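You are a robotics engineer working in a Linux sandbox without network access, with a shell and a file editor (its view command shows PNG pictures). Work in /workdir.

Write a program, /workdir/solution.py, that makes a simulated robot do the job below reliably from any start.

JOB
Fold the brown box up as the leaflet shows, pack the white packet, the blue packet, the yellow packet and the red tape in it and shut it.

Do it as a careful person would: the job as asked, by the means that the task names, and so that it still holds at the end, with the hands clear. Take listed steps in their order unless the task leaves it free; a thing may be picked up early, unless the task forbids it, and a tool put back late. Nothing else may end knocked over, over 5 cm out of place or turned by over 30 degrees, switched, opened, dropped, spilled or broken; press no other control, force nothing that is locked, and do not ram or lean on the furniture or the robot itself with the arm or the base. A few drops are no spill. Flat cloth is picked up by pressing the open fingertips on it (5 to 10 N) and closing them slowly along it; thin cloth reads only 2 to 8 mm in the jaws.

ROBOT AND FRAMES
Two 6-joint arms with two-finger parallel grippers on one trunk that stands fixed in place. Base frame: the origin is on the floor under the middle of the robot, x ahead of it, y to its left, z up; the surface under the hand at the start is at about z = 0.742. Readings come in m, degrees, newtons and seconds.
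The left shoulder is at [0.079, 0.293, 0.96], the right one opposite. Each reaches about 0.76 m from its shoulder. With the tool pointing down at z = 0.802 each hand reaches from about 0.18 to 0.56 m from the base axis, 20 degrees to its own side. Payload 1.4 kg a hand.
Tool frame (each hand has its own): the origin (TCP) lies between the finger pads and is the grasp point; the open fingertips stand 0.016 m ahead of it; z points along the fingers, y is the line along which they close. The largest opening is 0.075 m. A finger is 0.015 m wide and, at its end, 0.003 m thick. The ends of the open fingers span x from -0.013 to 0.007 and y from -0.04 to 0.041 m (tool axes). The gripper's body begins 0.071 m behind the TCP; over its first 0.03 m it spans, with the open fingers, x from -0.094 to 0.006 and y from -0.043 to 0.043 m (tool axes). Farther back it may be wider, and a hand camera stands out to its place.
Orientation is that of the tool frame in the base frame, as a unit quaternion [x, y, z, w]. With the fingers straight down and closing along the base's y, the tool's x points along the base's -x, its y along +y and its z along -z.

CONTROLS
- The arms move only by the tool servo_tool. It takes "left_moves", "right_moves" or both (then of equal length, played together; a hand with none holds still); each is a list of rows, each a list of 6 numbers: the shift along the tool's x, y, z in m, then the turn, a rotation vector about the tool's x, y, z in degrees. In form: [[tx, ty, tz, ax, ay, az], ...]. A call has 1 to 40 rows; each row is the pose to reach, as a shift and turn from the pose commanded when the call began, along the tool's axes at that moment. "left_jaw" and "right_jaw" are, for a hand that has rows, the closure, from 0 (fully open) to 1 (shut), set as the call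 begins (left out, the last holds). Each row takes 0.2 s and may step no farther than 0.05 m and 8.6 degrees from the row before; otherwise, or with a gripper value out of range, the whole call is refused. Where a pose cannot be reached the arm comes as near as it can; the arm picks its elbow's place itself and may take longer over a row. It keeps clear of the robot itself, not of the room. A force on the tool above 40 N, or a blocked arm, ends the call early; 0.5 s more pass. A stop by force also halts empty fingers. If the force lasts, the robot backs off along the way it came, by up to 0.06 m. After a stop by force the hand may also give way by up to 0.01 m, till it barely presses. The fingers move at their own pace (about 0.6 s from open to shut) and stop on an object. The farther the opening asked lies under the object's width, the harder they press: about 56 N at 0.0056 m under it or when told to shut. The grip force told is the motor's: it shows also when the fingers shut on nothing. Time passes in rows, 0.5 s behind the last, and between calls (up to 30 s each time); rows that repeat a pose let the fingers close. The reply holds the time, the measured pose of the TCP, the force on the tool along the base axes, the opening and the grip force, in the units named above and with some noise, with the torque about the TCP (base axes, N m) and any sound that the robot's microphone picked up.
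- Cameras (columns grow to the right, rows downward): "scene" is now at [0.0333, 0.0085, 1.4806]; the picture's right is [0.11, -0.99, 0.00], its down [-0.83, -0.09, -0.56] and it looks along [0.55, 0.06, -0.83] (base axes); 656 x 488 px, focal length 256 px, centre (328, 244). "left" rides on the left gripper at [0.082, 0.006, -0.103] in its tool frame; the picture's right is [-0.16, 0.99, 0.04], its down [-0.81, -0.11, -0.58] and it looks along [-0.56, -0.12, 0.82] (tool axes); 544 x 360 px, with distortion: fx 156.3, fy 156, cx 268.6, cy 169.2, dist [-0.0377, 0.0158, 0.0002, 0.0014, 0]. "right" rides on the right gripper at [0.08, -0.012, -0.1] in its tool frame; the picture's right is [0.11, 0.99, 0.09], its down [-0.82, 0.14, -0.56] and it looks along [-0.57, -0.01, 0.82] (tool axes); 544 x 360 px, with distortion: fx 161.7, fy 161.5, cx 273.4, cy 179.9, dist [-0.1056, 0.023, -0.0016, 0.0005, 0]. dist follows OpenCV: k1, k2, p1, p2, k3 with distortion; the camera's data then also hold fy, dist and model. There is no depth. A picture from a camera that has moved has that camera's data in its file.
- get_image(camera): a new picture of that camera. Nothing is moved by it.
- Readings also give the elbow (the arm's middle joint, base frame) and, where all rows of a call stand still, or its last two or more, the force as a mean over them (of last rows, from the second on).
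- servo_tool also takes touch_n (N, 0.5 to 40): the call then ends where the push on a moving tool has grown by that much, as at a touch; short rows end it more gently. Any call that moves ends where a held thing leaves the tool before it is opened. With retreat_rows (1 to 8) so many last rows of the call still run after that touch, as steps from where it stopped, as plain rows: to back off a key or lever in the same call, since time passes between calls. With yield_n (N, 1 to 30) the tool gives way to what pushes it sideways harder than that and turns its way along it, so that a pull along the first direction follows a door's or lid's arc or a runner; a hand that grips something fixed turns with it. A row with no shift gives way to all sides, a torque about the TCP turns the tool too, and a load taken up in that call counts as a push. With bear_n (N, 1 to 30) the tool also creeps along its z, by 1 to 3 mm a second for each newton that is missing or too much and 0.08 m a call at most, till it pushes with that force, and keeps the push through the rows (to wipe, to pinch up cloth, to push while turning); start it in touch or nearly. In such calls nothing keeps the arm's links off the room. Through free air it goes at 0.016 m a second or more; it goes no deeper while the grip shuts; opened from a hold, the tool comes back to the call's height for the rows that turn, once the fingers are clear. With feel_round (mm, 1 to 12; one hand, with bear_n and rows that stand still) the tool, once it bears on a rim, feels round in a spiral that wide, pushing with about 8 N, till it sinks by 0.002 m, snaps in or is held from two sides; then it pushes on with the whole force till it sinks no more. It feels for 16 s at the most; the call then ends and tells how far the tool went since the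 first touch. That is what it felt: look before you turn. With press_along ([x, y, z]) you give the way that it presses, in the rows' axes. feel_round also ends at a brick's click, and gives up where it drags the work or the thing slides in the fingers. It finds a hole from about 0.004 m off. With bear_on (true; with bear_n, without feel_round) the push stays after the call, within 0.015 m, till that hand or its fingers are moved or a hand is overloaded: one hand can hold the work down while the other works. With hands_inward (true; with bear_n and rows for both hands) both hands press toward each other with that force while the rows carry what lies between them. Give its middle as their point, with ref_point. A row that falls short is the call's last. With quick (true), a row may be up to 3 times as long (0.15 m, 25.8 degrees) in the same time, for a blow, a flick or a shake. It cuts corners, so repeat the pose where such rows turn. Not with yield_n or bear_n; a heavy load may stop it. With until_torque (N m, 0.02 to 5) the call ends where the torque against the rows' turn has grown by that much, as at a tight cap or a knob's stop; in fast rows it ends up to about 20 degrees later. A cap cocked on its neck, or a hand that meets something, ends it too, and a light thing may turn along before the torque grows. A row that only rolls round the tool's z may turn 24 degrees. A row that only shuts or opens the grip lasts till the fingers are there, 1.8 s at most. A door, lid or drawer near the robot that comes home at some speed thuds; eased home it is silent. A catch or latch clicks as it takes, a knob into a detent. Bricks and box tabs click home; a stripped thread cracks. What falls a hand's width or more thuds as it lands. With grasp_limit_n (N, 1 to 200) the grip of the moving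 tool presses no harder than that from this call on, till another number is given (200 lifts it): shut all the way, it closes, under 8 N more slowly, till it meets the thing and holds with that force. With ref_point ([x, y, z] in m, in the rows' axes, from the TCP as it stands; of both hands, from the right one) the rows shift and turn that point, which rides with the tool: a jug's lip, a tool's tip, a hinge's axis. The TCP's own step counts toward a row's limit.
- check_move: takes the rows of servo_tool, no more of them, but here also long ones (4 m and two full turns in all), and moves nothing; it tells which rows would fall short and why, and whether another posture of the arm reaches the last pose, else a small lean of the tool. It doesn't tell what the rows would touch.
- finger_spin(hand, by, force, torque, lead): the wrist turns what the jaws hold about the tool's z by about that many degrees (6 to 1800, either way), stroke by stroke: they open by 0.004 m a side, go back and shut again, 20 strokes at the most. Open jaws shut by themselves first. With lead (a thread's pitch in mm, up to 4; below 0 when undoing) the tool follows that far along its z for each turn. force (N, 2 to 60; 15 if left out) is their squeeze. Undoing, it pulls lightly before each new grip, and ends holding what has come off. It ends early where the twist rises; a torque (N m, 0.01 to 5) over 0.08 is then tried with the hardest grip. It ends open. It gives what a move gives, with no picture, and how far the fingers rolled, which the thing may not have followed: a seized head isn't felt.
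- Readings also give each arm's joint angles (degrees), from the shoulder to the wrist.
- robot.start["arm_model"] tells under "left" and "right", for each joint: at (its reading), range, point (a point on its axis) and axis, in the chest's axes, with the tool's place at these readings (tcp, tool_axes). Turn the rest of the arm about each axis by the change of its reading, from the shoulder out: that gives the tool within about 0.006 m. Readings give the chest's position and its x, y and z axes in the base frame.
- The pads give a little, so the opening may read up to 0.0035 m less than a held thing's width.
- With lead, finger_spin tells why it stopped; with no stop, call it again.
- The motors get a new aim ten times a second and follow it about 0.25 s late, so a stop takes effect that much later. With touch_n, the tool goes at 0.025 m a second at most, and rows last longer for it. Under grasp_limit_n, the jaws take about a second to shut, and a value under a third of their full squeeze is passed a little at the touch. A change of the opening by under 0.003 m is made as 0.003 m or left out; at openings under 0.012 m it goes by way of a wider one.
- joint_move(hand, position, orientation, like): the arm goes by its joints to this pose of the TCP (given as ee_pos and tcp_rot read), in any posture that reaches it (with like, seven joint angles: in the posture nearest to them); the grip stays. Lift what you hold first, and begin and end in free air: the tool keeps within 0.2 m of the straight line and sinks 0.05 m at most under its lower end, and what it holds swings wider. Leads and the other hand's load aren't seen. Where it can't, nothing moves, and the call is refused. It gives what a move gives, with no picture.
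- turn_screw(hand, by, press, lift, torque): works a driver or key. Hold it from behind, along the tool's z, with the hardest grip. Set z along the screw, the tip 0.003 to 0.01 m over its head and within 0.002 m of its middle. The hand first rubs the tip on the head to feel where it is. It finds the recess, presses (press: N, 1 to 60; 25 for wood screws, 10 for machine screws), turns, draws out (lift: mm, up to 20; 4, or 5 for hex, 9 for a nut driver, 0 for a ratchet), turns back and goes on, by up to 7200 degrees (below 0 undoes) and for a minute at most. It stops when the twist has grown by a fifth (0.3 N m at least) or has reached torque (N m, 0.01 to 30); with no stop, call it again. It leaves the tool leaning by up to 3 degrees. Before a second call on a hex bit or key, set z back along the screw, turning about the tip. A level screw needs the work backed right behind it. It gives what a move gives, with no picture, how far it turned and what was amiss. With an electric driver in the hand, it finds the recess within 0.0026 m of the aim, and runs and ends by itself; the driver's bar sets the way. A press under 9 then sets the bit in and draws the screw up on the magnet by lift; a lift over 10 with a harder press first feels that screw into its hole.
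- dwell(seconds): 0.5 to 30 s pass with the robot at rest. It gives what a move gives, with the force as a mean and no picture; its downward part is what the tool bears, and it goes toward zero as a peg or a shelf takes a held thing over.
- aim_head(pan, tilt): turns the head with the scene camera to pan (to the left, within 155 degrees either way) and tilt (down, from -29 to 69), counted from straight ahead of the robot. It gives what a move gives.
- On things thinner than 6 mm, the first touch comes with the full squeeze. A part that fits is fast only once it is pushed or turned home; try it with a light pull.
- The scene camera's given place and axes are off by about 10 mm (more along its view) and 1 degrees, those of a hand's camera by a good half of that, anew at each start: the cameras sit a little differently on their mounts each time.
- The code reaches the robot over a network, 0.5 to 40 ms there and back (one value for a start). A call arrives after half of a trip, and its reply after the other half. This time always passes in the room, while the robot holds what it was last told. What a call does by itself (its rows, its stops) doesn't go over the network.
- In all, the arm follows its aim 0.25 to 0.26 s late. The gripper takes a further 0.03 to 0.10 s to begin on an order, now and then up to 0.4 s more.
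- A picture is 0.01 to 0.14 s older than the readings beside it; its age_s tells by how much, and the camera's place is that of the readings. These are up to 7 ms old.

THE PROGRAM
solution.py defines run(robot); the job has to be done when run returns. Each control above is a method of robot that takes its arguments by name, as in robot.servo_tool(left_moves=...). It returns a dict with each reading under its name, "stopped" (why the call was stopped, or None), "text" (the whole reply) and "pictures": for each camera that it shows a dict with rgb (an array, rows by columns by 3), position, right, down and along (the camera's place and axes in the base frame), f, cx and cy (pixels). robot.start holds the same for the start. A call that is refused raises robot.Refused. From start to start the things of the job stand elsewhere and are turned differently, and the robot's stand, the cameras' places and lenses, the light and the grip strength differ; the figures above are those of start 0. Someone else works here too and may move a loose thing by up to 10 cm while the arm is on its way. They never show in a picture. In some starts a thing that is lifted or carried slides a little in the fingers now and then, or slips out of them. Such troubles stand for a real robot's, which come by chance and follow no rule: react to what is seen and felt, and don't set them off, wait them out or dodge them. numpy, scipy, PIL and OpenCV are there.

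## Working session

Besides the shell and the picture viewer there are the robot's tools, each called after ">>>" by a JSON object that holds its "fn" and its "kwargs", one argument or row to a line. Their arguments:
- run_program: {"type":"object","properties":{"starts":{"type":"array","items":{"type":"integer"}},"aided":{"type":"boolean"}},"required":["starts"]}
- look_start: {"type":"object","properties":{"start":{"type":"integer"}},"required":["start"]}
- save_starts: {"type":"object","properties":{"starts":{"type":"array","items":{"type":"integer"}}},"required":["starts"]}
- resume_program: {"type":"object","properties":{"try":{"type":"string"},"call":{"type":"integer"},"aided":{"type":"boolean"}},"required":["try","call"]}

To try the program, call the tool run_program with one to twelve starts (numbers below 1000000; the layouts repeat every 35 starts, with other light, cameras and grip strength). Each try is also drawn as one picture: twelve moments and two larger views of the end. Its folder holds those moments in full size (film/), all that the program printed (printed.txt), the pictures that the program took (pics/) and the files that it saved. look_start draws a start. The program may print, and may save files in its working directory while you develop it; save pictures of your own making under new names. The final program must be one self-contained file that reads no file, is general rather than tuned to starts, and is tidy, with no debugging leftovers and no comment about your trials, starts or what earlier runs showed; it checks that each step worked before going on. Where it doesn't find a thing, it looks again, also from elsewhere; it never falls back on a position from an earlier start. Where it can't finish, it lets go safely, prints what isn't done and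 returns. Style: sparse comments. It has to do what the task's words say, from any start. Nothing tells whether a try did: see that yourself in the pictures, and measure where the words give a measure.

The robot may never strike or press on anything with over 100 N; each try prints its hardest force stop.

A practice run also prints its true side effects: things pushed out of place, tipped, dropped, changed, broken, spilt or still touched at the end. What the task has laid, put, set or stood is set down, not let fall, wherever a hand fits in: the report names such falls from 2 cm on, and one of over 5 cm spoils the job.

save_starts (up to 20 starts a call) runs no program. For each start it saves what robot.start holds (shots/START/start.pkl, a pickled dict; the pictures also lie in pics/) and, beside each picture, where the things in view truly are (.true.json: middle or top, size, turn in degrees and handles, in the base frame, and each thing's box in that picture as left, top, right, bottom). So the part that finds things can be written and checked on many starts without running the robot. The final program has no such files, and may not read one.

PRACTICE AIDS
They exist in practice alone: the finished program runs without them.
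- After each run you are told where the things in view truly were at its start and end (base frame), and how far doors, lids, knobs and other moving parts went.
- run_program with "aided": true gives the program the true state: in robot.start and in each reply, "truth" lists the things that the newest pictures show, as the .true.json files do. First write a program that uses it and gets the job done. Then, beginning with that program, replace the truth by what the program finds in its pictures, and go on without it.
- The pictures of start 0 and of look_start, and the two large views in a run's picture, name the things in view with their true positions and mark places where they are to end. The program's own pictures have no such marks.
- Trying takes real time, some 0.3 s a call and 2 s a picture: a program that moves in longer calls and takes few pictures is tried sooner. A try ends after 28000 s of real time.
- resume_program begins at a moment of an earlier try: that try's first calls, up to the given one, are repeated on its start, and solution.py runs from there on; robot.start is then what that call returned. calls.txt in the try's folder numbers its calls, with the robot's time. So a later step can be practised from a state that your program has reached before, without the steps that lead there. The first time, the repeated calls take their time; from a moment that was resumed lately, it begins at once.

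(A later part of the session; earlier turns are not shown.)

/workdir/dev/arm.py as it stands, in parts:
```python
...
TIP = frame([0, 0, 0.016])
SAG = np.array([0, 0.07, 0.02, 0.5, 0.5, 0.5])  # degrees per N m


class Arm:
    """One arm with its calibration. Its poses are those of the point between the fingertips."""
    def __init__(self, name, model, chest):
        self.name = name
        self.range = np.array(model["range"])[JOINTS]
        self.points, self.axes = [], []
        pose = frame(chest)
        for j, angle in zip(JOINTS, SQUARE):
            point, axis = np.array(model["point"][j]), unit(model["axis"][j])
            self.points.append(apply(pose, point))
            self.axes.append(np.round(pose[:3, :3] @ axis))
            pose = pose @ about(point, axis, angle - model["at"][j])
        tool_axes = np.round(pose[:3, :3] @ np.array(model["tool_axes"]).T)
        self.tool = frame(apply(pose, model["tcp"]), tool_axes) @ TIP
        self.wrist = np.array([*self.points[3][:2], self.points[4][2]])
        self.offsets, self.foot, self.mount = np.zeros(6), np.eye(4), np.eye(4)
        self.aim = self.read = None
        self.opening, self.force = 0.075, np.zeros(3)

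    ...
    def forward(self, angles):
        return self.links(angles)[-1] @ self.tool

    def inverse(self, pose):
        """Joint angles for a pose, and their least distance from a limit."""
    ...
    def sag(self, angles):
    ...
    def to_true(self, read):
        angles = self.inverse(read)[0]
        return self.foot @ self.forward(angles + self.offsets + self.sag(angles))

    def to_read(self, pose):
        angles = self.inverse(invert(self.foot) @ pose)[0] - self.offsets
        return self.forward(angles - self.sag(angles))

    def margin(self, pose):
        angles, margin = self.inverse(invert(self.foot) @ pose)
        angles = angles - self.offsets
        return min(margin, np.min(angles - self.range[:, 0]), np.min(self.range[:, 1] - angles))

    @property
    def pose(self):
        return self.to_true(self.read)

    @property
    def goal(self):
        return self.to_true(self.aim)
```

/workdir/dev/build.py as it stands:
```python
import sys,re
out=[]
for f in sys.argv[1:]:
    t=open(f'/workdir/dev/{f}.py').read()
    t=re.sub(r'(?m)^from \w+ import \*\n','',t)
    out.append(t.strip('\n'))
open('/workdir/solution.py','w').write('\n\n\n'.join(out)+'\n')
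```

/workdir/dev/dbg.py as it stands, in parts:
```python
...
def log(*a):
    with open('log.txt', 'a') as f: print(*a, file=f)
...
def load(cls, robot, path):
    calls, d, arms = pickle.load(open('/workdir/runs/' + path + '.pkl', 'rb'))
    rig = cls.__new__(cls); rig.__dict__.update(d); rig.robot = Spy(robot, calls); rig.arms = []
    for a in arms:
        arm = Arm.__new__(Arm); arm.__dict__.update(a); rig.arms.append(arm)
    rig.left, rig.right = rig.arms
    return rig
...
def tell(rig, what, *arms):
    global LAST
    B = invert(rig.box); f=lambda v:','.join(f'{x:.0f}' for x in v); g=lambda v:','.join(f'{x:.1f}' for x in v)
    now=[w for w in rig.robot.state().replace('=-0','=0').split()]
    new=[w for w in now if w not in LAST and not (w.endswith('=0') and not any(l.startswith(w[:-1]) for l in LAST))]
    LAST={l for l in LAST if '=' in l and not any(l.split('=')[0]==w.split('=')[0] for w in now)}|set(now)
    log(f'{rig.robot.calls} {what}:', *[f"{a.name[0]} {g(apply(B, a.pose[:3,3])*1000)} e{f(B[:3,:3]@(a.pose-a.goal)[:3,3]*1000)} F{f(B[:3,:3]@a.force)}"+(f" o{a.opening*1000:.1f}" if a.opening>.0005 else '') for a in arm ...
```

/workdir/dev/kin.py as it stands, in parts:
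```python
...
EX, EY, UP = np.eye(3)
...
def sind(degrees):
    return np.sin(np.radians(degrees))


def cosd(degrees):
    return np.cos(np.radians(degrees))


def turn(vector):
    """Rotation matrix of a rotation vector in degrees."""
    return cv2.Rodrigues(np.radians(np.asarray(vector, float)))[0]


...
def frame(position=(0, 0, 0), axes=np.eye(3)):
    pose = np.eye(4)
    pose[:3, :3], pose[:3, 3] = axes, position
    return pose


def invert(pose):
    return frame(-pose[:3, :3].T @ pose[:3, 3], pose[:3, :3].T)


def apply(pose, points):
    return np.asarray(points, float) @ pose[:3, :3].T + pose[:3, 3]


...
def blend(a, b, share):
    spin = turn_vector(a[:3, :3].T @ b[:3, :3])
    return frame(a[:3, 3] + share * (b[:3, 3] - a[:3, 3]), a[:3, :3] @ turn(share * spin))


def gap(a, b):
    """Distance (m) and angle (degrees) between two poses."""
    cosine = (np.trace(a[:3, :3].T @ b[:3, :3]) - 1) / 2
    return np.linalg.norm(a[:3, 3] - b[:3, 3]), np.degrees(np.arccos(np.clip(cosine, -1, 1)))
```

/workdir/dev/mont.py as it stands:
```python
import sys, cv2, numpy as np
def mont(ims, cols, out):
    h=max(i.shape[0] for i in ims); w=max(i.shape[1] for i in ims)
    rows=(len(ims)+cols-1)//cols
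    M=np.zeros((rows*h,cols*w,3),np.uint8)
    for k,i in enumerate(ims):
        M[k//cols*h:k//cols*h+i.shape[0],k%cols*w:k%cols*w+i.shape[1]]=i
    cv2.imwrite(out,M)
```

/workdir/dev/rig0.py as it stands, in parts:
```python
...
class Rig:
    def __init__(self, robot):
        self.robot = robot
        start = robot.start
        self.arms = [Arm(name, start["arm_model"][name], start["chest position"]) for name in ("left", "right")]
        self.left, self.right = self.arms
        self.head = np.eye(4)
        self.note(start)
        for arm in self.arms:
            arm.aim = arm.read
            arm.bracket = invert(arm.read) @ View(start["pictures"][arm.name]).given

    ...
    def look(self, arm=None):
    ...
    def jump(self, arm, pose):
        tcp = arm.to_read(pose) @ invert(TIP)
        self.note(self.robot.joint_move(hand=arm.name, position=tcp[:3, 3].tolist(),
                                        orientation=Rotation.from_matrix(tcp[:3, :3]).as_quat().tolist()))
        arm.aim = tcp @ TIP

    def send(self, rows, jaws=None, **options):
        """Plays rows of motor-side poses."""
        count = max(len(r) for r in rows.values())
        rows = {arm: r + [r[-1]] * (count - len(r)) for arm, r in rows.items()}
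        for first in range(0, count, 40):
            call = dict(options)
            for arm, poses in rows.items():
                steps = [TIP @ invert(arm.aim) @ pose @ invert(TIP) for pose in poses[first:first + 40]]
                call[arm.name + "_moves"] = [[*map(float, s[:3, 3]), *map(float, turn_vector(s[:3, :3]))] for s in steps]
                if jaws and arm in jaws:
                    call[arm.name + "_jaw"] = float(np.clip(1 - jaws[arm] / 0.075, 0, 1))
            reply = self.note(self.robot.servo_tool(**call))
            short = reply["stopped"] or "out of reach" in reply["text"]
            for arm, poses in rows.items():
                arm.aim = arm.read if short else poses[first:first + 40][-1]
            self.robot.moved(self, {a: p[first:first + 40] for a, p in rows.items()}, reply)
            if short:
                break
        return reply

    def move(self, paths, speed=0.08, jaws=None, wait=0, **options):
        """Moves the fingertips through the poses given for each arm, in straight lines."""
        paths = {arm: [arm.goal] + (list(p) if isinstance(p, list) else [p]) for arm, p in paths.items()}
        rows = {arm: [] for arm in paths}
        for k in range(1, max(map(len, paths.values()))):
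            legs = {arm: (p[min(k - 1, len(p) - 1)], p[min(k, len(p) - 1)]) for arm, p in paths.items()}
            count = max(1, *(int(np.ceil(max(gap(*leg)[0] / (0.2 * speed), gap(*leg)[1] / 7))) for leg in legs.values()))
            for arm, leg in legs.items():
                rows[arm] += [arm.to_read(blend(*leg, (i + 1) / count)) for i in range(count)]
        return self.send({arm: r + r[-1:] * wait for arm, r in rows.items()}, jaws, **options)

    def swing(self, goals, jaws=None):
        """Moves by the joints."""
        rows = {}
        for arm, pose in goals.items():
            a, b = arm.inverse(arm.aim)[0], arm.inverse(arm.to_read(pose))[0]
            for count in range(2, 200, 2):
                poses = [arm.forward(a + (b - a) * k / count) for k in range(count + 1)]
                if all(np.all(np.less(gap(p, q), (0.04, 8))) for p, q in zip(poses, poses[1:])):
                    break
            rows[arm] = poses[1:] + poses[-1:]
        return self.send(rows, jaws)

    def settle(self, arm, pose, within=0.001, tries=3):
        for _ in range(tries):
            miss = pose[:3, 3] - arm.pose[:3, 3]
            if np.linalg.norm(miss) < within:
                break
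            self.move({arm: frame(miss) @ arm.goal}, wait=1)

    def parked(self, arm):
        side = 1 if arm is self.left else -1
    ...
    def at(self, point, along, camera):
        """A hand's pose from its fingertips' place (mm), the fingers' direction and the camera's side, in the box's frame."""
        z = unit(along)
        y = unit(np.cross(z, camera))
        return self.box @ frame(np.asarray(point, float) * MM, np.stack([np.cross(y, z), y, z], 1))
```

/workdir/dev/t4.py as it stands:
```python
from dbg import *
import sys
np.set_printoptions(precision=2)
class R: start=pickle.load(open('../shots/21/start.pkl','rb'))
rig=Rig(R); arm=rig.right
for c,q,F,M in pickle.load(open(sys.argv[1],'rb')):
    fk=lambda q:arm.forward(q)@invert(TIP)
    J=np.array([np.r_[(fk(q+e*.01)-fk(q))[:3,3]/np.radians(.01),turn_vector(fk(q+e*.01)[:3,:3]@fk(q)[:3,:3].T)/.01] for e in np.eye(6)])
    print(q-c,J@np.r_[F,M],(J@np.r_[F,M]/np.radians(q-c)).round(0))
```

>>> {"fn": "resume_program", "kwargs": {
  "try": "010_start21",
  "call": 40,
  "aided": true
}}

```text
start 21: the program ran to its end; ended at 123 s after 35 calls; force stops 0; side effects: kit box is still touched; picture: runs/011_start21/film.png
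truly, at the start (base frame, m): brown box middle [0.386, -0.063, 0.75], turned 173.0 degrees; white packet middle [0.472, 0.172, 0.759], turned 78.0 degrees; brown box inside top [0.386, -0.065, 0.751], turned 173.0 degrees; blue packet middle [0.594, 0.135, 0.759], turned 65.0 degrees; yellow packet middle [0.4, 0.222, 0.758], turned -19.0 degrees; red tape middle [0.324, 0.18, 0.758], turned 21.0 degrees; brown box right side middle [0.27, -0.05, 0.75], turned to 0.0 degrees (shut 90.0, open 0.0); brown box right back ear middle [0.256, -0.171, 0.75], turned to 0.0 degrees (shut 90.0, open 0.0); brown box inner wall middle [0.407, 0.115, 0.75], turned to 0.0 degrees (shut 90.0, open 0.0); brown box wall top middle [0.404, 0.087, 0.75], turned to -0.0 degrees (shut 90.0, open 0.0); brown box right front ear middle [0.284, 0.072, 0.75], turned to -0.0 degrees (shut 90.0, open 0.0); brown box back wall middle [0.373, -0.185, 0.75], turned to -0.0 degrees (shut 90.0, open 0.0); brown box front wall middle [0.4, 0.058, 0.75], turned to -0.0 degrees (shut 90.0, open 0.0); small buffing wheel middle [0.301, 0.381, 0.755], turned -74.0 degrees; knurled nut middle [0.372, 0.382, 0.756], turned 108.0 degrees; large buffing wheel middle [0.226, 0.389, 0.755], turned -97.0 degrees
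truly, at the end (base frame, m): brown box middle [0.421, -0.095, 0.75], turned 172.0 degrees; white packet middle [0.472, 0.172, 0.759], turned 78.0 degrees; brown box inside top [0.42, -0.097, 0.751], turned 172.0 degrees; blue packet middle [0.594, 0.135, 0.759], turned 65.0 degrees; yellow packet middle [0.4, 0.222, 0.758], turned -19.0 degrees; red tape middle [0.324, 0.18, 0.758], turned 21.0 degrees; brown box front wall middle [0.438, 0.026, 0.75], turned to 0.0 degrees (shut 90.0, open 0.0); brown box right side middle [0.305, -0.079, 0.75], turned to 0.1 degrees (shut 90.0, open 0.0); brown box wall top middle [0.442, 0.055, 0.75], turned to -0.0 degrees (shut 90.0, open 0.0); brown box inner wall middle [0.446, 0.083, 0.75], turned to -0.0 degrees (shut 90.0, open 0.0); brown box right back ear middle [0.288, -0.199, 0.75], turned to 0.0 degrees (shut 90.0, open 0.0); brown box right front ear middle [0.322, 0.043, 0.75], turned to 0.0 degrees (shut 90.0, open 0.0); brown box left front ear middle [0.554, 0.01, 0.75], turned to 0.3 degrees (shut 90.0, open 0.0); brown box left side middle [0.537, -0.112, 0.75], turned to 0.0 degrees (shut 90.0, open 0.0); brown box back wall middle [0.403, -0.216, 0.75], turned to -0.0 degrees (shut 90.0, open 0.0); brown box right lid wing middle [0.28, -0.32, 0.75], turned to 0.0 degrees (shut 90.0, open 0.0)
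truly, parts that move: brown box right side turns from 90 (shut) to 0 (open) degrees: 0 at the start, 0 to 0.1 on the way, 0.1 at the end; brown box right back ear turns from 90 (shut) to 0 (open) degrees: 0 at the start, 0 to 0 on the way, 0 at the end; brown box inner wall turns from 90 (shut) to 0 (open) degrees: 0 at the start, 0 to 0 on the way, -0 at the end; brown box wall top turns from 90 (shut) to 0 (open) degrees: -0 at the start, -0 to -0 on the way, -0 at the end; brown box right front ear turns from 90 (shut) to 0 (open) degrees: -0 at the start, -0 to -0 on the way, 0 at the end; brown box back wall turns from 90 (shut) to 0 (open) degrees: -0 at the start, -0 to -0 on the way, -0 at the end; brown box front wall turns from 90 (shut) to 0 (open) degrees: -0 at the start, -0 to -0 on the way, 0 at the end; brown box lid flap turns from 90 (shut) to 0 (open) degrees: 0 at the start, 0 to 0 on the way, 0 at the end
```

```bash
cd /workdir; cat runs/011*/log.txt; head -3 runs/010*/calls.txt; cd dev; python3 t4.py ../runs/011*/stiff.pkl
```

```text
41 stiff: r 151.2,30.4,-2.1 e-1,0,23 F6,2,22 | box413,-92,750/170/0
42 stiff: r 153.9,27.9,-1.7 e-18,-2,23 F1,1,18 |
43 stiff: r 149.2,32.2,-1.9 e17,2,23 F10,-0,25 |
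44 stiff: r 151.5,31.5,-1.9 e-0,-18,23 F7,-2,24 |
45 stiff: r 150.4,29.3,-1.3 e-1,19,24 F5,3,22 |
46 stiff: r 150.9,30.2,-1.7 e-1,0,23 F6,-2,22 |
47 stiff: r 150.8,30.0,-0.5 e-1,-0,10 F2,-1,11 |
48 wait: r 150.8,30.0,-0.5 e-1,-0,10 F2,-3,10 |
50 down: r 147.7,29.2,1.4 e-1,-1,2 F0,0,0 | box413,-93,750/170/0
51 in: r 141.7,31.2,0.8 e2,1,1 F1,0,1 | box414,-93,750/170/0
52 in: r 139.1,32.1,0.1 e9,2,0 F3,0,2 | box415,-93,750/170/0
53 in: r 133.4,34.6,0.2 e13,5,0 F4,1,3 | box420,-94,750/171/0
54 arc 10: r 132.6,35.2,1.4 e10,5,-5 F0,-0,-1 | box420,-95,750/172/0
55 arc 20: r 125.9,30.4,9.2 e4,0,-3 F0,-0,0 | box421,-95,750/172/0
57 arc 35: r 122.2,30.7,17.7 e4,1,-2 F-0,-1,0 |
58 arc 50: r 115.8,30.9,24.6 e3,1,-2 F2,1,-0 |
60 arc 65: r 109.0,31.3,29.4 e2,1,-2 F0,-2,-2 |
61 push: r 97.4,30.2,35.0 e1,0,-1 F-0,0,-1 |
63 back: r 139.9,29.2,34.6 e0,-1,-1 F-0,-0,-0 |
64 push: r 80.4,30.2,37.2 e0,0,1 F1,1,1 |
66 back: r 139.7,30.7,35.1 e-0,1,-1 F-0,-1,0 |
67 push: r 66.7,30.3,37.0 e1,0,1 F1,1,0 |
69 back: r 140.2,32.0,35.5 e0,2,-0 F-3,-1,-1 |
70 push: r 55.9,30.5,31.5 e1,0,2 F1,1,-0 |
72 back: r 139.9,31.6,34.8 e0,2,-1 F-1,-1,-0 |
73 wait: r 139.9,31.6,34.7 e0,2,-1 F-0,-0,-0 |
== saved side at call 75 box421,-95,750/172/0 LFe=0 Ls=0 RBe=0 RFe=0 Rs=0 Rw=0 bw=-0 fw=0 in=-0 top=-0
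1 1.6 s joint_move
2 3.4 s joint_move
3 4.6 s aim_head
[ 0.45 -4.2  -1.    5.54  1.07  0.27] [ 1.22 -4.81 -1.46  1.07  0.16 -0.  ] [157.  66.  83.  11.   9.  -0.]
[-0.14 -3.26 -1.48  3.81  5.11 -1.25] [ 0.12 -4.54 -2.29  0.29  0.95 -0.22] [-50.  80.  89.   4.  11.  10.]
[ 1.88 -4.39 -1.17  8.2  -1.69  1.19] [ 2.53 -5.89 -2.32  1.05 -0.63  0.17] [ 77.  77. 113.   7.  21.   8.]
[ 1.04 -4.3  -2.31  4.14 -0.46  0.22] [ 2.03 -5.76 -3.28  0.27 -0.25  0.07] [112.  77.  81.   4.  31.  18.]
[ 0.24 -3.61 -0.36  7.99  2.82 -0.68] [ 0.93 -4.73 -1.07  1.52  0.47 -0.08] [225.  75. 171.  11.  10.   7.]
[ 1.27 -3.39 -1.89  6.55  2.41  0.34] [ 1.69 -5.65 -3.09  0.32  0.08  0.  ] [76. 95. 94.  3.  2.  1.]
[ 0.5  -1.05 -1.25  3.11  1.09 -0.05] [ 0.72 -2.76 -1.67  0.05  0.08 -0.02] [ 83. 151.  77.   1.   4.  21.]
[ 0.5  -1.05 -1.25  3.11  1.09 -0.05] [ 0.86 -2.94 -2.33 -0.35 -0.01 -0.04] [ 99. 161. 107.  -6.  -0.  42.]
```

```bash
cd /workdir/dev
python3 - <<'E'
s=open('arm.py').read()
s=s.replace('''    def to_read(self, pose):
        angles = self.inverse(invert(self.foot) @ pose)[0] - self.offsets
        return self.forward(angles - self.sag(angles))
''','''    def torques(self, angles, force):
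        links = self.links(angles)
        tip = (links[-1] @ self.tool)[:3, 3]
        return np.array([np.cross(tip - apply(link, point), force) @ link[:3, :3] @ axis
                         for link, point, axis in zip(links, self.points, self.axes)])

    def motors(self, pose, push=np.zeros(3)):
        """The motors' angles for a pose, and what must be added to them to push with a force."""
        angles = self.inverse(invert(self.foot) @ pose)[0]
        give = self.torques(angles, push) * (SOFTNESS + SAG) if np.any(push) else 0
        return angles - self.offsets - self.sag(angles), give
''')
s=s.replace('''
    @property
    def goal(self):
        return self.to_true(self.aim)
''','')
s=s.replace("self.aim = self.read = None","self.aim = self.read = self.goal = None\n        self.push, self.lead = np.zeros(3), np.zeros(6)")
s=s.replace("  # degrees per N m\n","  # degrees per N m\nSOFTNESS = np.degrees(1 / np.array([80.0, 80, 80, 10, 10, 10]))\nFRICTION = np.array([0.17, 0.38, 0.26, 0.2, 0.2, 0.2])  # degrees of lag\n")
open('arm.py','w').write(s)
s=open('rig0.py').read()
s=s.replace("arm.aim = arm.read\n","arm.aim = arm.goal = arm.read\n")
s=s.replace("tcp = arm.to_read(pose) @ invert(TIP)","tcp = arm.forward(arm.motors(pose)[0]) @ invert(TIP)").replace("arm.aim = tcp @ TIP","arm.aim, arm.goal = tcp @ TIP, pose")
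s=s.replace('''                arm.aim = arm.read if short else poses[first:first + 40][-1]
''','''                arm.aim = poses[first:first + 40][-1]
                if short:
                    arm.aim, arm.goal, arm.push = arm.read, arm.pose, np.zeros(3)
''')
a=s.index("    def move("); b=s.index("    def settle(")
s=s[:a]+'''    def move(self, paths, speed=0.08, jaws=None, wait=0, **options):
        """Moves the fingertips in straight lines. A path's entry is a pose, or a pose with the force to push with."""
        paths = {arm: [(arm.goal, arm.push)] + [w if isinstance(w, tuple) else (w, np.zeros(3))
                                                for w in (p if isinstance(p, list) else [p])] for arm, p in paths.items()}
        rows, last = {arm: [] for arm in paths}, {arm: arm.motors(arm.goal)[0] for arm in paths}
        for k in range(1, max(map(len, paths.values()))):
            legs = {arm: (*p[min(k - 1, len(p) - 1)], *p[min(k, len(p) - 1)]) for arm, p in paths.items()}
            count = int(1 + max(max(gap(a, b)[0] / (0.2 * speed), gap(a, b)[1] / 7 + np.linalg.norm(f - g) / 4)
                                for a, f, b, g in legs.values()))
            for arm, (a, f, b, g) in legs.items():
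                for share in np.arange(1, count + 1) / count:
                    arm.goal, arm.push = blend(a, b, share), f + share * (g - f)
                    angles, give = arm.motors(arm.goal, arm.push)
                    arm.lead, last[arm] = np.clip(arm.lead + 2 * (angles - last[arm]), -FRICTION, FRICTION), angles
                    rows[arm].append(arm.forward(angles + give + arm.lead))
        return self.send({arm: r + r[-1:] * wait for arm, r in rows.items()}, jaws, **options)

    def swing(self, goals, jaws=None):
        """Moves by the joints."""
        rows = {}
        for arm, pose in goals.items():
            a, b = arm.inverse(arm.aim)[0], arm.motors(pose)[0]
            arm.goal, arm.push, arm.lead = pose, np.zeros(3), np.clip(b - a, -FRICTION, FRICTION)
            for count in range(2, 200, 2):
                poses = [arm.forward(a + (b + arm.lead - a) * k / count) for k in range(count + 1)]
                if all(np.all(np.less(gap(p, q), (0.04, 8))) for p, q in zip(poses, poses[1:])):
                    break
            rows[arm] = poses[1:] + poses[-1:]
        return self.send(rows, jaws)

'''+s[b:]
s+='''
    def way(self, vector):
        return self.box[:3, :3] @ vector
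'''
open('rig0.py','w').write(s)
s=open('dbg.py').read()
s=s.replace("arm.__dict__.update(a); rig.arms.append(arm)","arm.__dict__.update(a); rig.arms.append(arm)\n        if 'goal' not in a: arm.goal, arm.push, arm.lead = arm.to_true(arm.aim), np.zeros(3), np.zeros(6)")
s+='''
def cheat(rig):
    t=[t for t in rig.robot.truth if t['name']=='brown box'][0]
    rig.box=frame(np.array([*t['centre'][:2],0])+[-.0012,.0019,rig.box[2,3]],turn(UP*(t['yaw']+.2)))
'''
open('dbg.py','w').write(s)
E
cat > x2.py <<'E'
from dbg import *
def run(robot):
    rig = load(Rig, robot, '007_start21/survey')
    L,R=rig.arms
    hold=lambda z: rig.at([10,60,z],[-.15,.5,-.85],EX)
    rig.swing({L:hold(60)},{L:0}); rig.move({L:hold(10)}); tell(rig,'over',L); rig.move({L:[hold(2),(hold(2),-22*UP)]},speed=.04); tell(rig,'hold',L)
    for lean,jaw in ((25,0),(30,.04),(55,.04)):
        cheat(rig)
        def P(y,z): return rig.at([-40,y,z],[0,-sind(lean),-cosd(lean)],EX)@frame([0,jaw/2,0])
        rig.swing({R:P(381,60)},{R:jaw}); rig.move({R:P(381,8)}); tell(rig,'over',R); rig.move({R:P(381,-1)},speed=.03,wait=1); tell(rig,'down',R)
        for f in (3,7):
            rig.move({R:(P(375,0),rig.way([0,-f,-.5]))},speed=.03); tell(rig,'in',R)
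        for z,f in ((1,1),(2,2),(5,3),(15,3)):
            rig.move({R:(P(375,z),rig.way([0,-7,f]))},speed=.03); tell(rig,'up',R)
        rig.look(R)
        log([(t['name'],t['now']) for t in rig.robot.truth if t.get('now')])
        rig.move({R:[P(385,15),P(385,60)]})
E
python3 build.py kin arm vis0 rig0 dbg x2
cat > show.py <<'E'
import sys,glob,cv2
sys.path.insert(0,'/workdir/dev')
from mont import mont
run=sorted(glob.glob(f'/workdir/runs/{sys.argv[1]}*'))[-1]; F=sorted(glob.glob(run+'/my/*.png'))
if len(sys.argv)>2:
    if ':' in sys.argv[2]: a,b=map(int,sys.argv[2].split(':')); F=[f for f in F if a<=int(f.split('/')[-1][:3])<=b]
    else: F=[f for f in F if int(f.split('/')[-1][:3]) in map(int,sys.argv[2].split(','))]
if len(sys.argv)>3: F=[f for f in F if sys.argv[3] in f]
ims=[]
for f in F:
    im=cv2.imread(f)
    if 'scene' in f and im.shape[0]==488: im=cv2.resize(im[140:340,170:442],None,fx=2,fy=2,interpolation=cv2.INTER_CUBIC)
    elif im.shape[0]==360: im=im[:280].copy()
    cv2.putText(im,f.split('/')[-1][:-4],(2,14),0,.5,(0,255,255),1); ims.append(im)
mont(ims,min(3,len(ims)),'/workdir/view/a.png')
E
```

```text
(no output)
```

>>> {"fn": "resume_program", "kwargs": {
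  "try": "007_start21",
  "call": 34,
  "aided": true
}}

```text
start 21: the program ran to its end; ended at 93 s after 36 calls; force stops 0; side effects: kit box is still touched; picture: runs/012_start21/film.png
truly, at the start (base frame, m): brown box middle [0.386, -0.063, 0.75], turned 173.0 degrees; white packet middle [0.472, 0.172, 0.759], turned 78.0 degrees; brown box inside top [0.386, -0.065, 0.751], turned 173.0 degrees; blue packet middle [0.594, 0.135, 0.759], turned 65.0 degrees; yellow packet middle [0.4, 0.222, 0.758], turned -19.0 degrees; red tape middle [0.324, 0.18, 0.758], turned 21.0 degrees; brown box right side middle [0.27, -0.05, 0.75], turned to 0.0 degrees (shut 90.0, open 0.0); brown box right back ear middle [0.256, -0.171, 0.75], turned to 0.0 degrees (shut 90.0, open 0.0); brown box inner wall middle [0.407, 0.115, 0.75], turned to 0.0 degrees (shut 90.0, open 0.0); brown box wall top middle [0.404, 0.087, 0.75], turned to -0.0 degrees (shut 90.0, open 0.0); brown box right front ear middle [0.284, 0.072, 0.75], turned to -0.0 degrees (shut 90.0, open 0.0); brown box back wall middle [0.373, -0.185, 0.75], turned to -0.0 degrees (shut 90.0, open 0.0); brown box front wall middle [0.4, 0.058, 0.75], turned to -0.0 degrees (shut 90.0, open 0.0); small buffing wheel middle [0.301, 0.381, 0.755], turned -74.0 degrees; knurled nut middle [0.372, 0.382, 0.756], turned 108.0 degrees; large buffing wheel middle [0.226, 0.389, 0.755], turned -97.0 degrees
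truly, at the end (base frame, m): brown box middle [0.386, -0.063, 0.75], turned 174.0 degrees; white packet middle [0.472, 0.172, 0.759], turned 78.0 degrees; brown box inside top [0.386, -0.065, 0.751], turned 174.0 degrees; blue packet middle [0.594, 0.135, 0.759], turned 65.0 degrees; yellow packet middle [0.4, 0.222, 0.758], turned -19.0 degrees; red tape middle [0.324, 0.18, 0.758], turned 21.0 degrees; brown box back wall middle [0.373, -0.184, 0.75], turned to 0.0 degrees (shut 90.0, open 0.0); brown box lid flap middle [0.347, -0.412, 0.75], turned to -0.0 degrees (shut 90.0, open 0.0); brown box right side middle [0.27, -0.05, 0.75], turned to 0.0 degrees (shut 90.0, open 0.0); brown box right back ear middle [0.257, -0.171, 0.75], turned to 0.0 degrees (shut 90.0, open 0.0); brown box left side middle [0.503, -0.076, 0.75], turned to 0.0 degrees (shut 90.0, open 0.0); brown box left back ear middle [0.489, -0.197, 0.75], turned to 0.0 degrees (shut 90.0, open 0.0); brown box left lid wing middle [0.466, -0.316, 0.75], turned to 0.0 degrees (shut 90.0, open 0.0); brown box lid middle [0.36, -0.301, 0.75], turned to -0.0 degrees (shut 90.0, open 0.0); brown box front wall middle [0.4, 0.059, 0.75], turned to 0.0 degrees (shut 90.0, open 0.0); brown box right front ear middle [0.284, 0.072, 0.75], turned to 0.0 degrees (shut 90.0, open 0.0)
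truly, parts that move: brown box right side turns from 90 (shut) to 0 (open) degrees: 0 at the start, 0 to 0 on the way, 0 at the end; brown box right back ear turns from 90 (shut) to 0 (open) degrees: 0 at the start, 0 to 0 on the way, 0 at the end; brown box inner wall turns from 90 (shut) to 0 (open) degrees: 0 at the start, 0 to 0 on the way, 0 at the end; brown box wall top turns from 90 (shut) to 0 (open) degrees: -0 at the start, -0 to -0 on the way, -0 at the end; brown box right front ear turns from 90 (shut) to 0 (open) degrees: -0 at the start, -0 to -0 on the way, 0 at the end; brown box back wall turns from 90 (shut) to 0 (open) degrees: -0 at the start, -0 to 1.8 on the way, 0 at the end; brown box front wall turns from 90 (shut) to 0 (open) degrees: -0 at the start, -0 to -0 on the way, 0 at the end; brown box lid flap turns from 90 (shut) to 0 (open) degrees: 0 at the start, 0 to 0 on the way, -0 at the end
```

```bash
cd /workdir; cat runs/012*/log.txt; python3 dev/show.py 012
```

```text
36 over: l 12.8,61.5,10.0 e3,2,0 F-0,-0,0 | box386,-63,750/173/0
37 hold: l 15.0,53.2,-4.1 e5,-7,-6 F-1,0,26 |
39 over: r -39.1,381.3,7.5 e1,0,-1 F-0,1,0 |
40 down: r -39.6,381.4,0.9 e0,0,2 F-0,1,5 |
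41 in: r -38.5,371.4,1.7 e2,-4,2 F-1,5,5 |
42 in: r -37.7,370.1,1.4 e2,-5,1 F2,5,0 |
43 up: r -33.1,343.1,14.2 e7,-32,13 F2,-1,2 | box386,-63,750/174/0
44 up: r -28.7,335.7,20.2 e11,-39,18 F0,-1,-2 |
45 up: r -27.6,333.0,24.3 e12,-42,19 F-1,1,-1 |
46 up: r -29.0,332.5,35.0 e11,-42,20 F-1,0,-1 |
[]
50 over: r -39.2,362.7,17.0 e1,-1,-1 F2,-2,1 o40.0 |
51 down: r -38.2,362.6,11.4 e2,-1,2 F-0,1,4 o39.8 |
52 in: r -37.2,353.2,12.5 e3,-4,2 F-0,3,2 o40.3 |
53 in: r -36.8,351.8,13.3 e3,-6,3 F-1,8,-0 o40.6 |
54 up: r -36.5,351.7,14.7 e3,-6,4 F-0,7,-0 o40.6 |
55 up: r -36.2,351.6,17.4 e4,-6,5 F2,5,0 o40.6 | lid=1
56 up: r -36.6,351.2,24.3 e3,-7,9 F-1,7,-2 o40.6 | bw=1 lid=2
57 up: r -36.4,350.5,34.6 e4,-7,10 F-3,8,-2 o40.6 | bw=2 lid=3
[('brown box back wall', 1.8), ('brown box lid', 3.1)]
61 over: r -38.5,368.5,21.9 e2,-1,-2 F-3,3,-1 o40.0 | bw=0 lid=0
62 down: r -38.5,369.5,18.4 e2,-0,3 F2,-2,2 o39.8 |
63 in: r -38.2,359.9,18.9 e2,-4,2 F4,-2,2 o40.0 |
64 in: r -38.9,358.6,19.1 e1,-5,3 F-1,6,1 o40.3 |
65 up: r -39.2,356.9,22.9 e1,-7,6 F-1,6,-3 o40.3 |
66 up: r -40.7,337.3,38.2 e-1,-26,20 F1,-1,0 o40.0 |
67 up: r -42.2,336.1,39.9 e-2,-27,19 F-2,1,-1 o40.0 |
68 up: r -44.2,336.6,47.1 e-4,-27,16 F3,-1,0 o40.0 |
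[]
```

View /workdir/view/a.png

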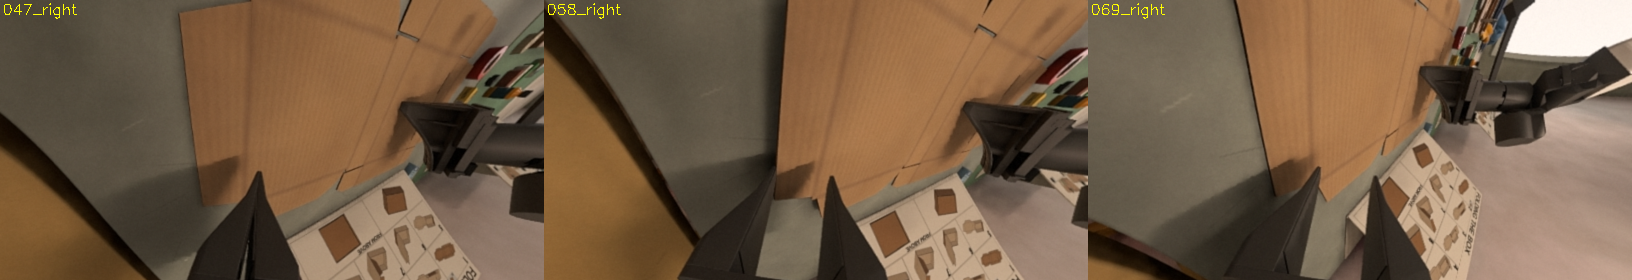

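```bash
cd /workdir; ls; ls dev runs; cat dev/kin.py dev/arm.py
```

```text
dev
pics
runs
shots
solution.py
start0
view
dev:
arm.py
arm0.py
build.py
cal1.pkl
cal1.py
cal2.py
cal3.py
cam.py
dbg.py
geo.py
kin.py
mont.py
rig0.py
show.py
t1.py
t2.py
t3.py
t4.py
t5.py
vis0.py
x1.py
x2.py
x_cal.py

runs:
004_start0
005_start0
005_start23
005_start4
006_start21
007_start21
008_start21
009_start21
010_start21
011_start21
012_start21
import cv2
import numpy as np
from scipy import ndimage
from scipy.optimize import least_squares
from scipy.spatial.transform import Rotation

MM = 0.001
EX, EY, UP = np.eye(3)


class Failed(Exception):
    pass


# ---------------------------------------------------------------- geometry


def unit(v):
    v = np.asarray(v, float)
    return v / np.maximum(np.linalg.norm(v, axis=-1, keepdims=True), 1e-12)


def sind(degrees):
    return np.sin(np.radians(degrees))


def cosd(degrees):
    return np.cos(np.radians(degrees))


def turn(vector):
    """Rotation matrix of a rotation vector in degrees."""
    return cv2.Rodrigues(np.radians(np.asarray(vector, float)))[0]


def turn_vector(matrix):
    return Rotation.from_matrix(matrix).as_rotvec(degrees=True)


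def frame(position=(0, 0, 0), axes=np.eye(3)):
    pose = np.eye(4)
    pose[:3, :3], pose[:3, 3] = axes, position
    return pose


def invert(pose):
    return frame(-pose[:3, :3].T @ pose[:3, 3], pose[:3, :3].T)


def apply(pose, points):
    return np.asarray(points, float) @ pose[:3, :3].T + pose[:3, 3]


def about(point, axis, degrees):
    """The motion that turns about a line."""
    axes = turn(np.asarray(axis, float) * degrees)
    return frame(point - axes @ point, axes)


def nudge(six):
    """A small motion, from three shifts in mm and three turns in degrees."""
    return frame(np.asarray(six[:3]) * MM, turn(six[3:6]))


def blend(a, b, share):
    spin = turn_vector(a[:3, :3].T @ b[:3, :3])
    return frame(a[:3, 3] + share * (b[:3, 3] - a[:3, 3]), a[:3, :3] @ turn(share * spin))


def gap(a, b):
    """Distance (m) and angle (degrees) between two poses."""
    cosine = (np.trace(a[:3, :3].T @ b[:3, :3]) - 1) / 2
    return np.linalg.norm(a[:3, 3] - b[:3, 3]), np.degrees(np.arccos(np.clip(cosine, -1, 1)))
from kin import *

# ---------------------------------------------------------------- arms

JOINTS = [0, 1, 3, 4, 5, 6]
SQUARE = np.array([0.0, 0.0, 90.0, 90.0, 90.0, 0.0])
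DOWN = np.diag([-1.0, 1.0, -1.0])
TIP = frame([0, 0, 0.016])
SAG = np.array([0, 0.07, 0.02, 0.5, 0.5, 0.5])  # degrees per N m
SOFTNESS = np.degrees(1 / np.array([80.0, 80, 80, 10, 10, 10]))
FRICTION = np.array([0.17, 0.38, 0.26, 0.2, 0.2, 0.2])  # degrees of lag


class Arm:
    """One arm with its calibration. Its poses are those of the point between the fingertips."""

    def __init__(self, name, model, chest):
        self.name = name
        self.range = np.array(model["range"])[JOINTS]
        self.points, self.axes = [], []
        pose = frame(chest)
        for j, angle in zip(JOINTS, SQUARE):
            point, axis = np.array(model["point"][j]), unit(model["axis"][j])
            self.points.append(apply(pose, point))
            self.axes.append(np.round(pose[:3, :3] @ axis))
            pose = pose @ about(point, axis, angle - model["at"][j])
        tool_axes = np.round(pose[:3, :3] @ np.array(model["tool_axes"]).T)
        self.tool = frame(apply(pose, model["tcp"]), tool_axes) @ TIP
        self.wrist = np.array([*self.points[3][:2], self.points[4][2]])
        self.offsets, self.foot, self.mount = np.zeros(6), np.eye(4), np.eye(4)
        self.aim = self.read = self.goal = None
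        self.push, self.lead = np.zeros(3), np.zeros(6)
        self.opening, self.force = 0.075, np.zeros(3)

    def links(self, angles):
        poses, pose = [], np.eye(4)
        for point, axis, angle in zip(self.points, self.axes, angles - SQUARE):
            pose = pose @ about(point, axis, angle)
            poses.append(pose)
        return poses

    def forward(self, angles):
        return self.links(angles)[-1] @ self.tool

    def inverse(self, pose):
        """Joint angles for a pose, and their least distance from a limit."""
        foot, shoulder, elbow, fore = self.points[:4]
        motion = pose @ invert(self.tool)
        wrist = apply(motion, self.wrist) - foot
        heading = np.arctan2(wrist[1], wrist[0])
        m = turn(-np.degrees(heading) * UP) @ motion[:3, :3]
        pitch, roll = np.arctan2(m[0, 2], m[2, 2]), np.arctan2(m[1, 0], m[1, 1])
        lean = -np.arcsin(np.clip(m[1, 2], -1, 1))
        drop = fore[2] - self.wrist[2]
        out = np.hypot(*wrist[:2]) + drop * np.sin(pitch) - (shoulder - foot)[0]
        high = wrist[2] + drop * np.cos(pitch) - (shoulder - foot)[2]
        upper, lower = np.linalg.norm(elbow - shoulder), np.linalg.norm(fore - elbow)
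        cosine = (out ** 2 + high ** 2 - upper ** 2 - lower ** 2) / (2 * upper * lower)
        bend = np.arccos(np.clip(cosine, -1, 1))
        first = np.arctan2(out, high) - np.arctan2(lower * np.sin(bend), upper + lower * np.cos(bend))
        second = bend + np.arctan2((fore - elbow)[2], (fore - elbow)[0])
        angles = np.degrees([heading * self.axes[0][2], first, second, np.pi + pitch - first - second,
                             np.pi / 2 + lean * self.axes[4][0], roll * self.axes[5][2]])
        stretch = np.degrees(bend) - 18 - 200 * max(cosine - 1, 0)
        return angles, min(np.min(angles - self.range[:, 0]), np.min(self.range[:, 1] - angles), stretch)

    def sag(self, angles):
        links, p = self.links(angles), self.points
        middles = [p[0], (p[1] + p[2]) / 2, (p[2] + p[3]) / 2, p[3] + [0.02, 0, -0.05], self.wrist,
                   self.wrist + [-0.01, 0, -0.08]]
        weights = 9.8 * np.array([0, 1.4, 1.0, 0.45, 0.35, 0.6])
        places = np.array([apply(link, middle) for link, middle in zip(links, middles)])
        torques = np.zeros(6)
        for j, link in enumerate(links):
            lever, axis = weights[j:] @ (places[j:] - apply(link, p[j])), link[:3, :3] @ self.axes[j]
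            torques[j] = lever[0] * axis[1] - lever[1] * axis[0]
        return SAG * torques

    def to_true(self, read):
        angles = self.inverse(read)[0]
        return self.foot @ self.forward(angles + self.offsets + self.sag(angles))

    def torques(self, angles, force):
        links = self.links(angles)
        tip = (links[-1] @ self.tool)[:3, 3]
        return np.array([np.cross(tip - apply(link, point), force) @ link[:3, :3] @ axis
                         for link, point, axis in zip(links, self.points, self.axes)])

    def motors(self, pose, push=np.zeros(3)):
        """The motors' angles for a pose, and what must be added to them to push with a force."""
        angles = self.inverse(invert(self.foot) @ pose)[0]
        give = self.torques(angles, push) * (SOFTNESS + SAG) if np.any(push) else 0
        return angles - self.offsets - self.sag(angles), give

    def margin(self, pose):
        angles, margin = self.inverse(invert(self.foot) @ pose)
        angles = angles - self.offsets
        return min(margin, np.min(angles - self.range[:, 0]), np.min(self.range[:, 1] - angles))

    @property
    def pose(self):
        return self.to_true(self.read)
```

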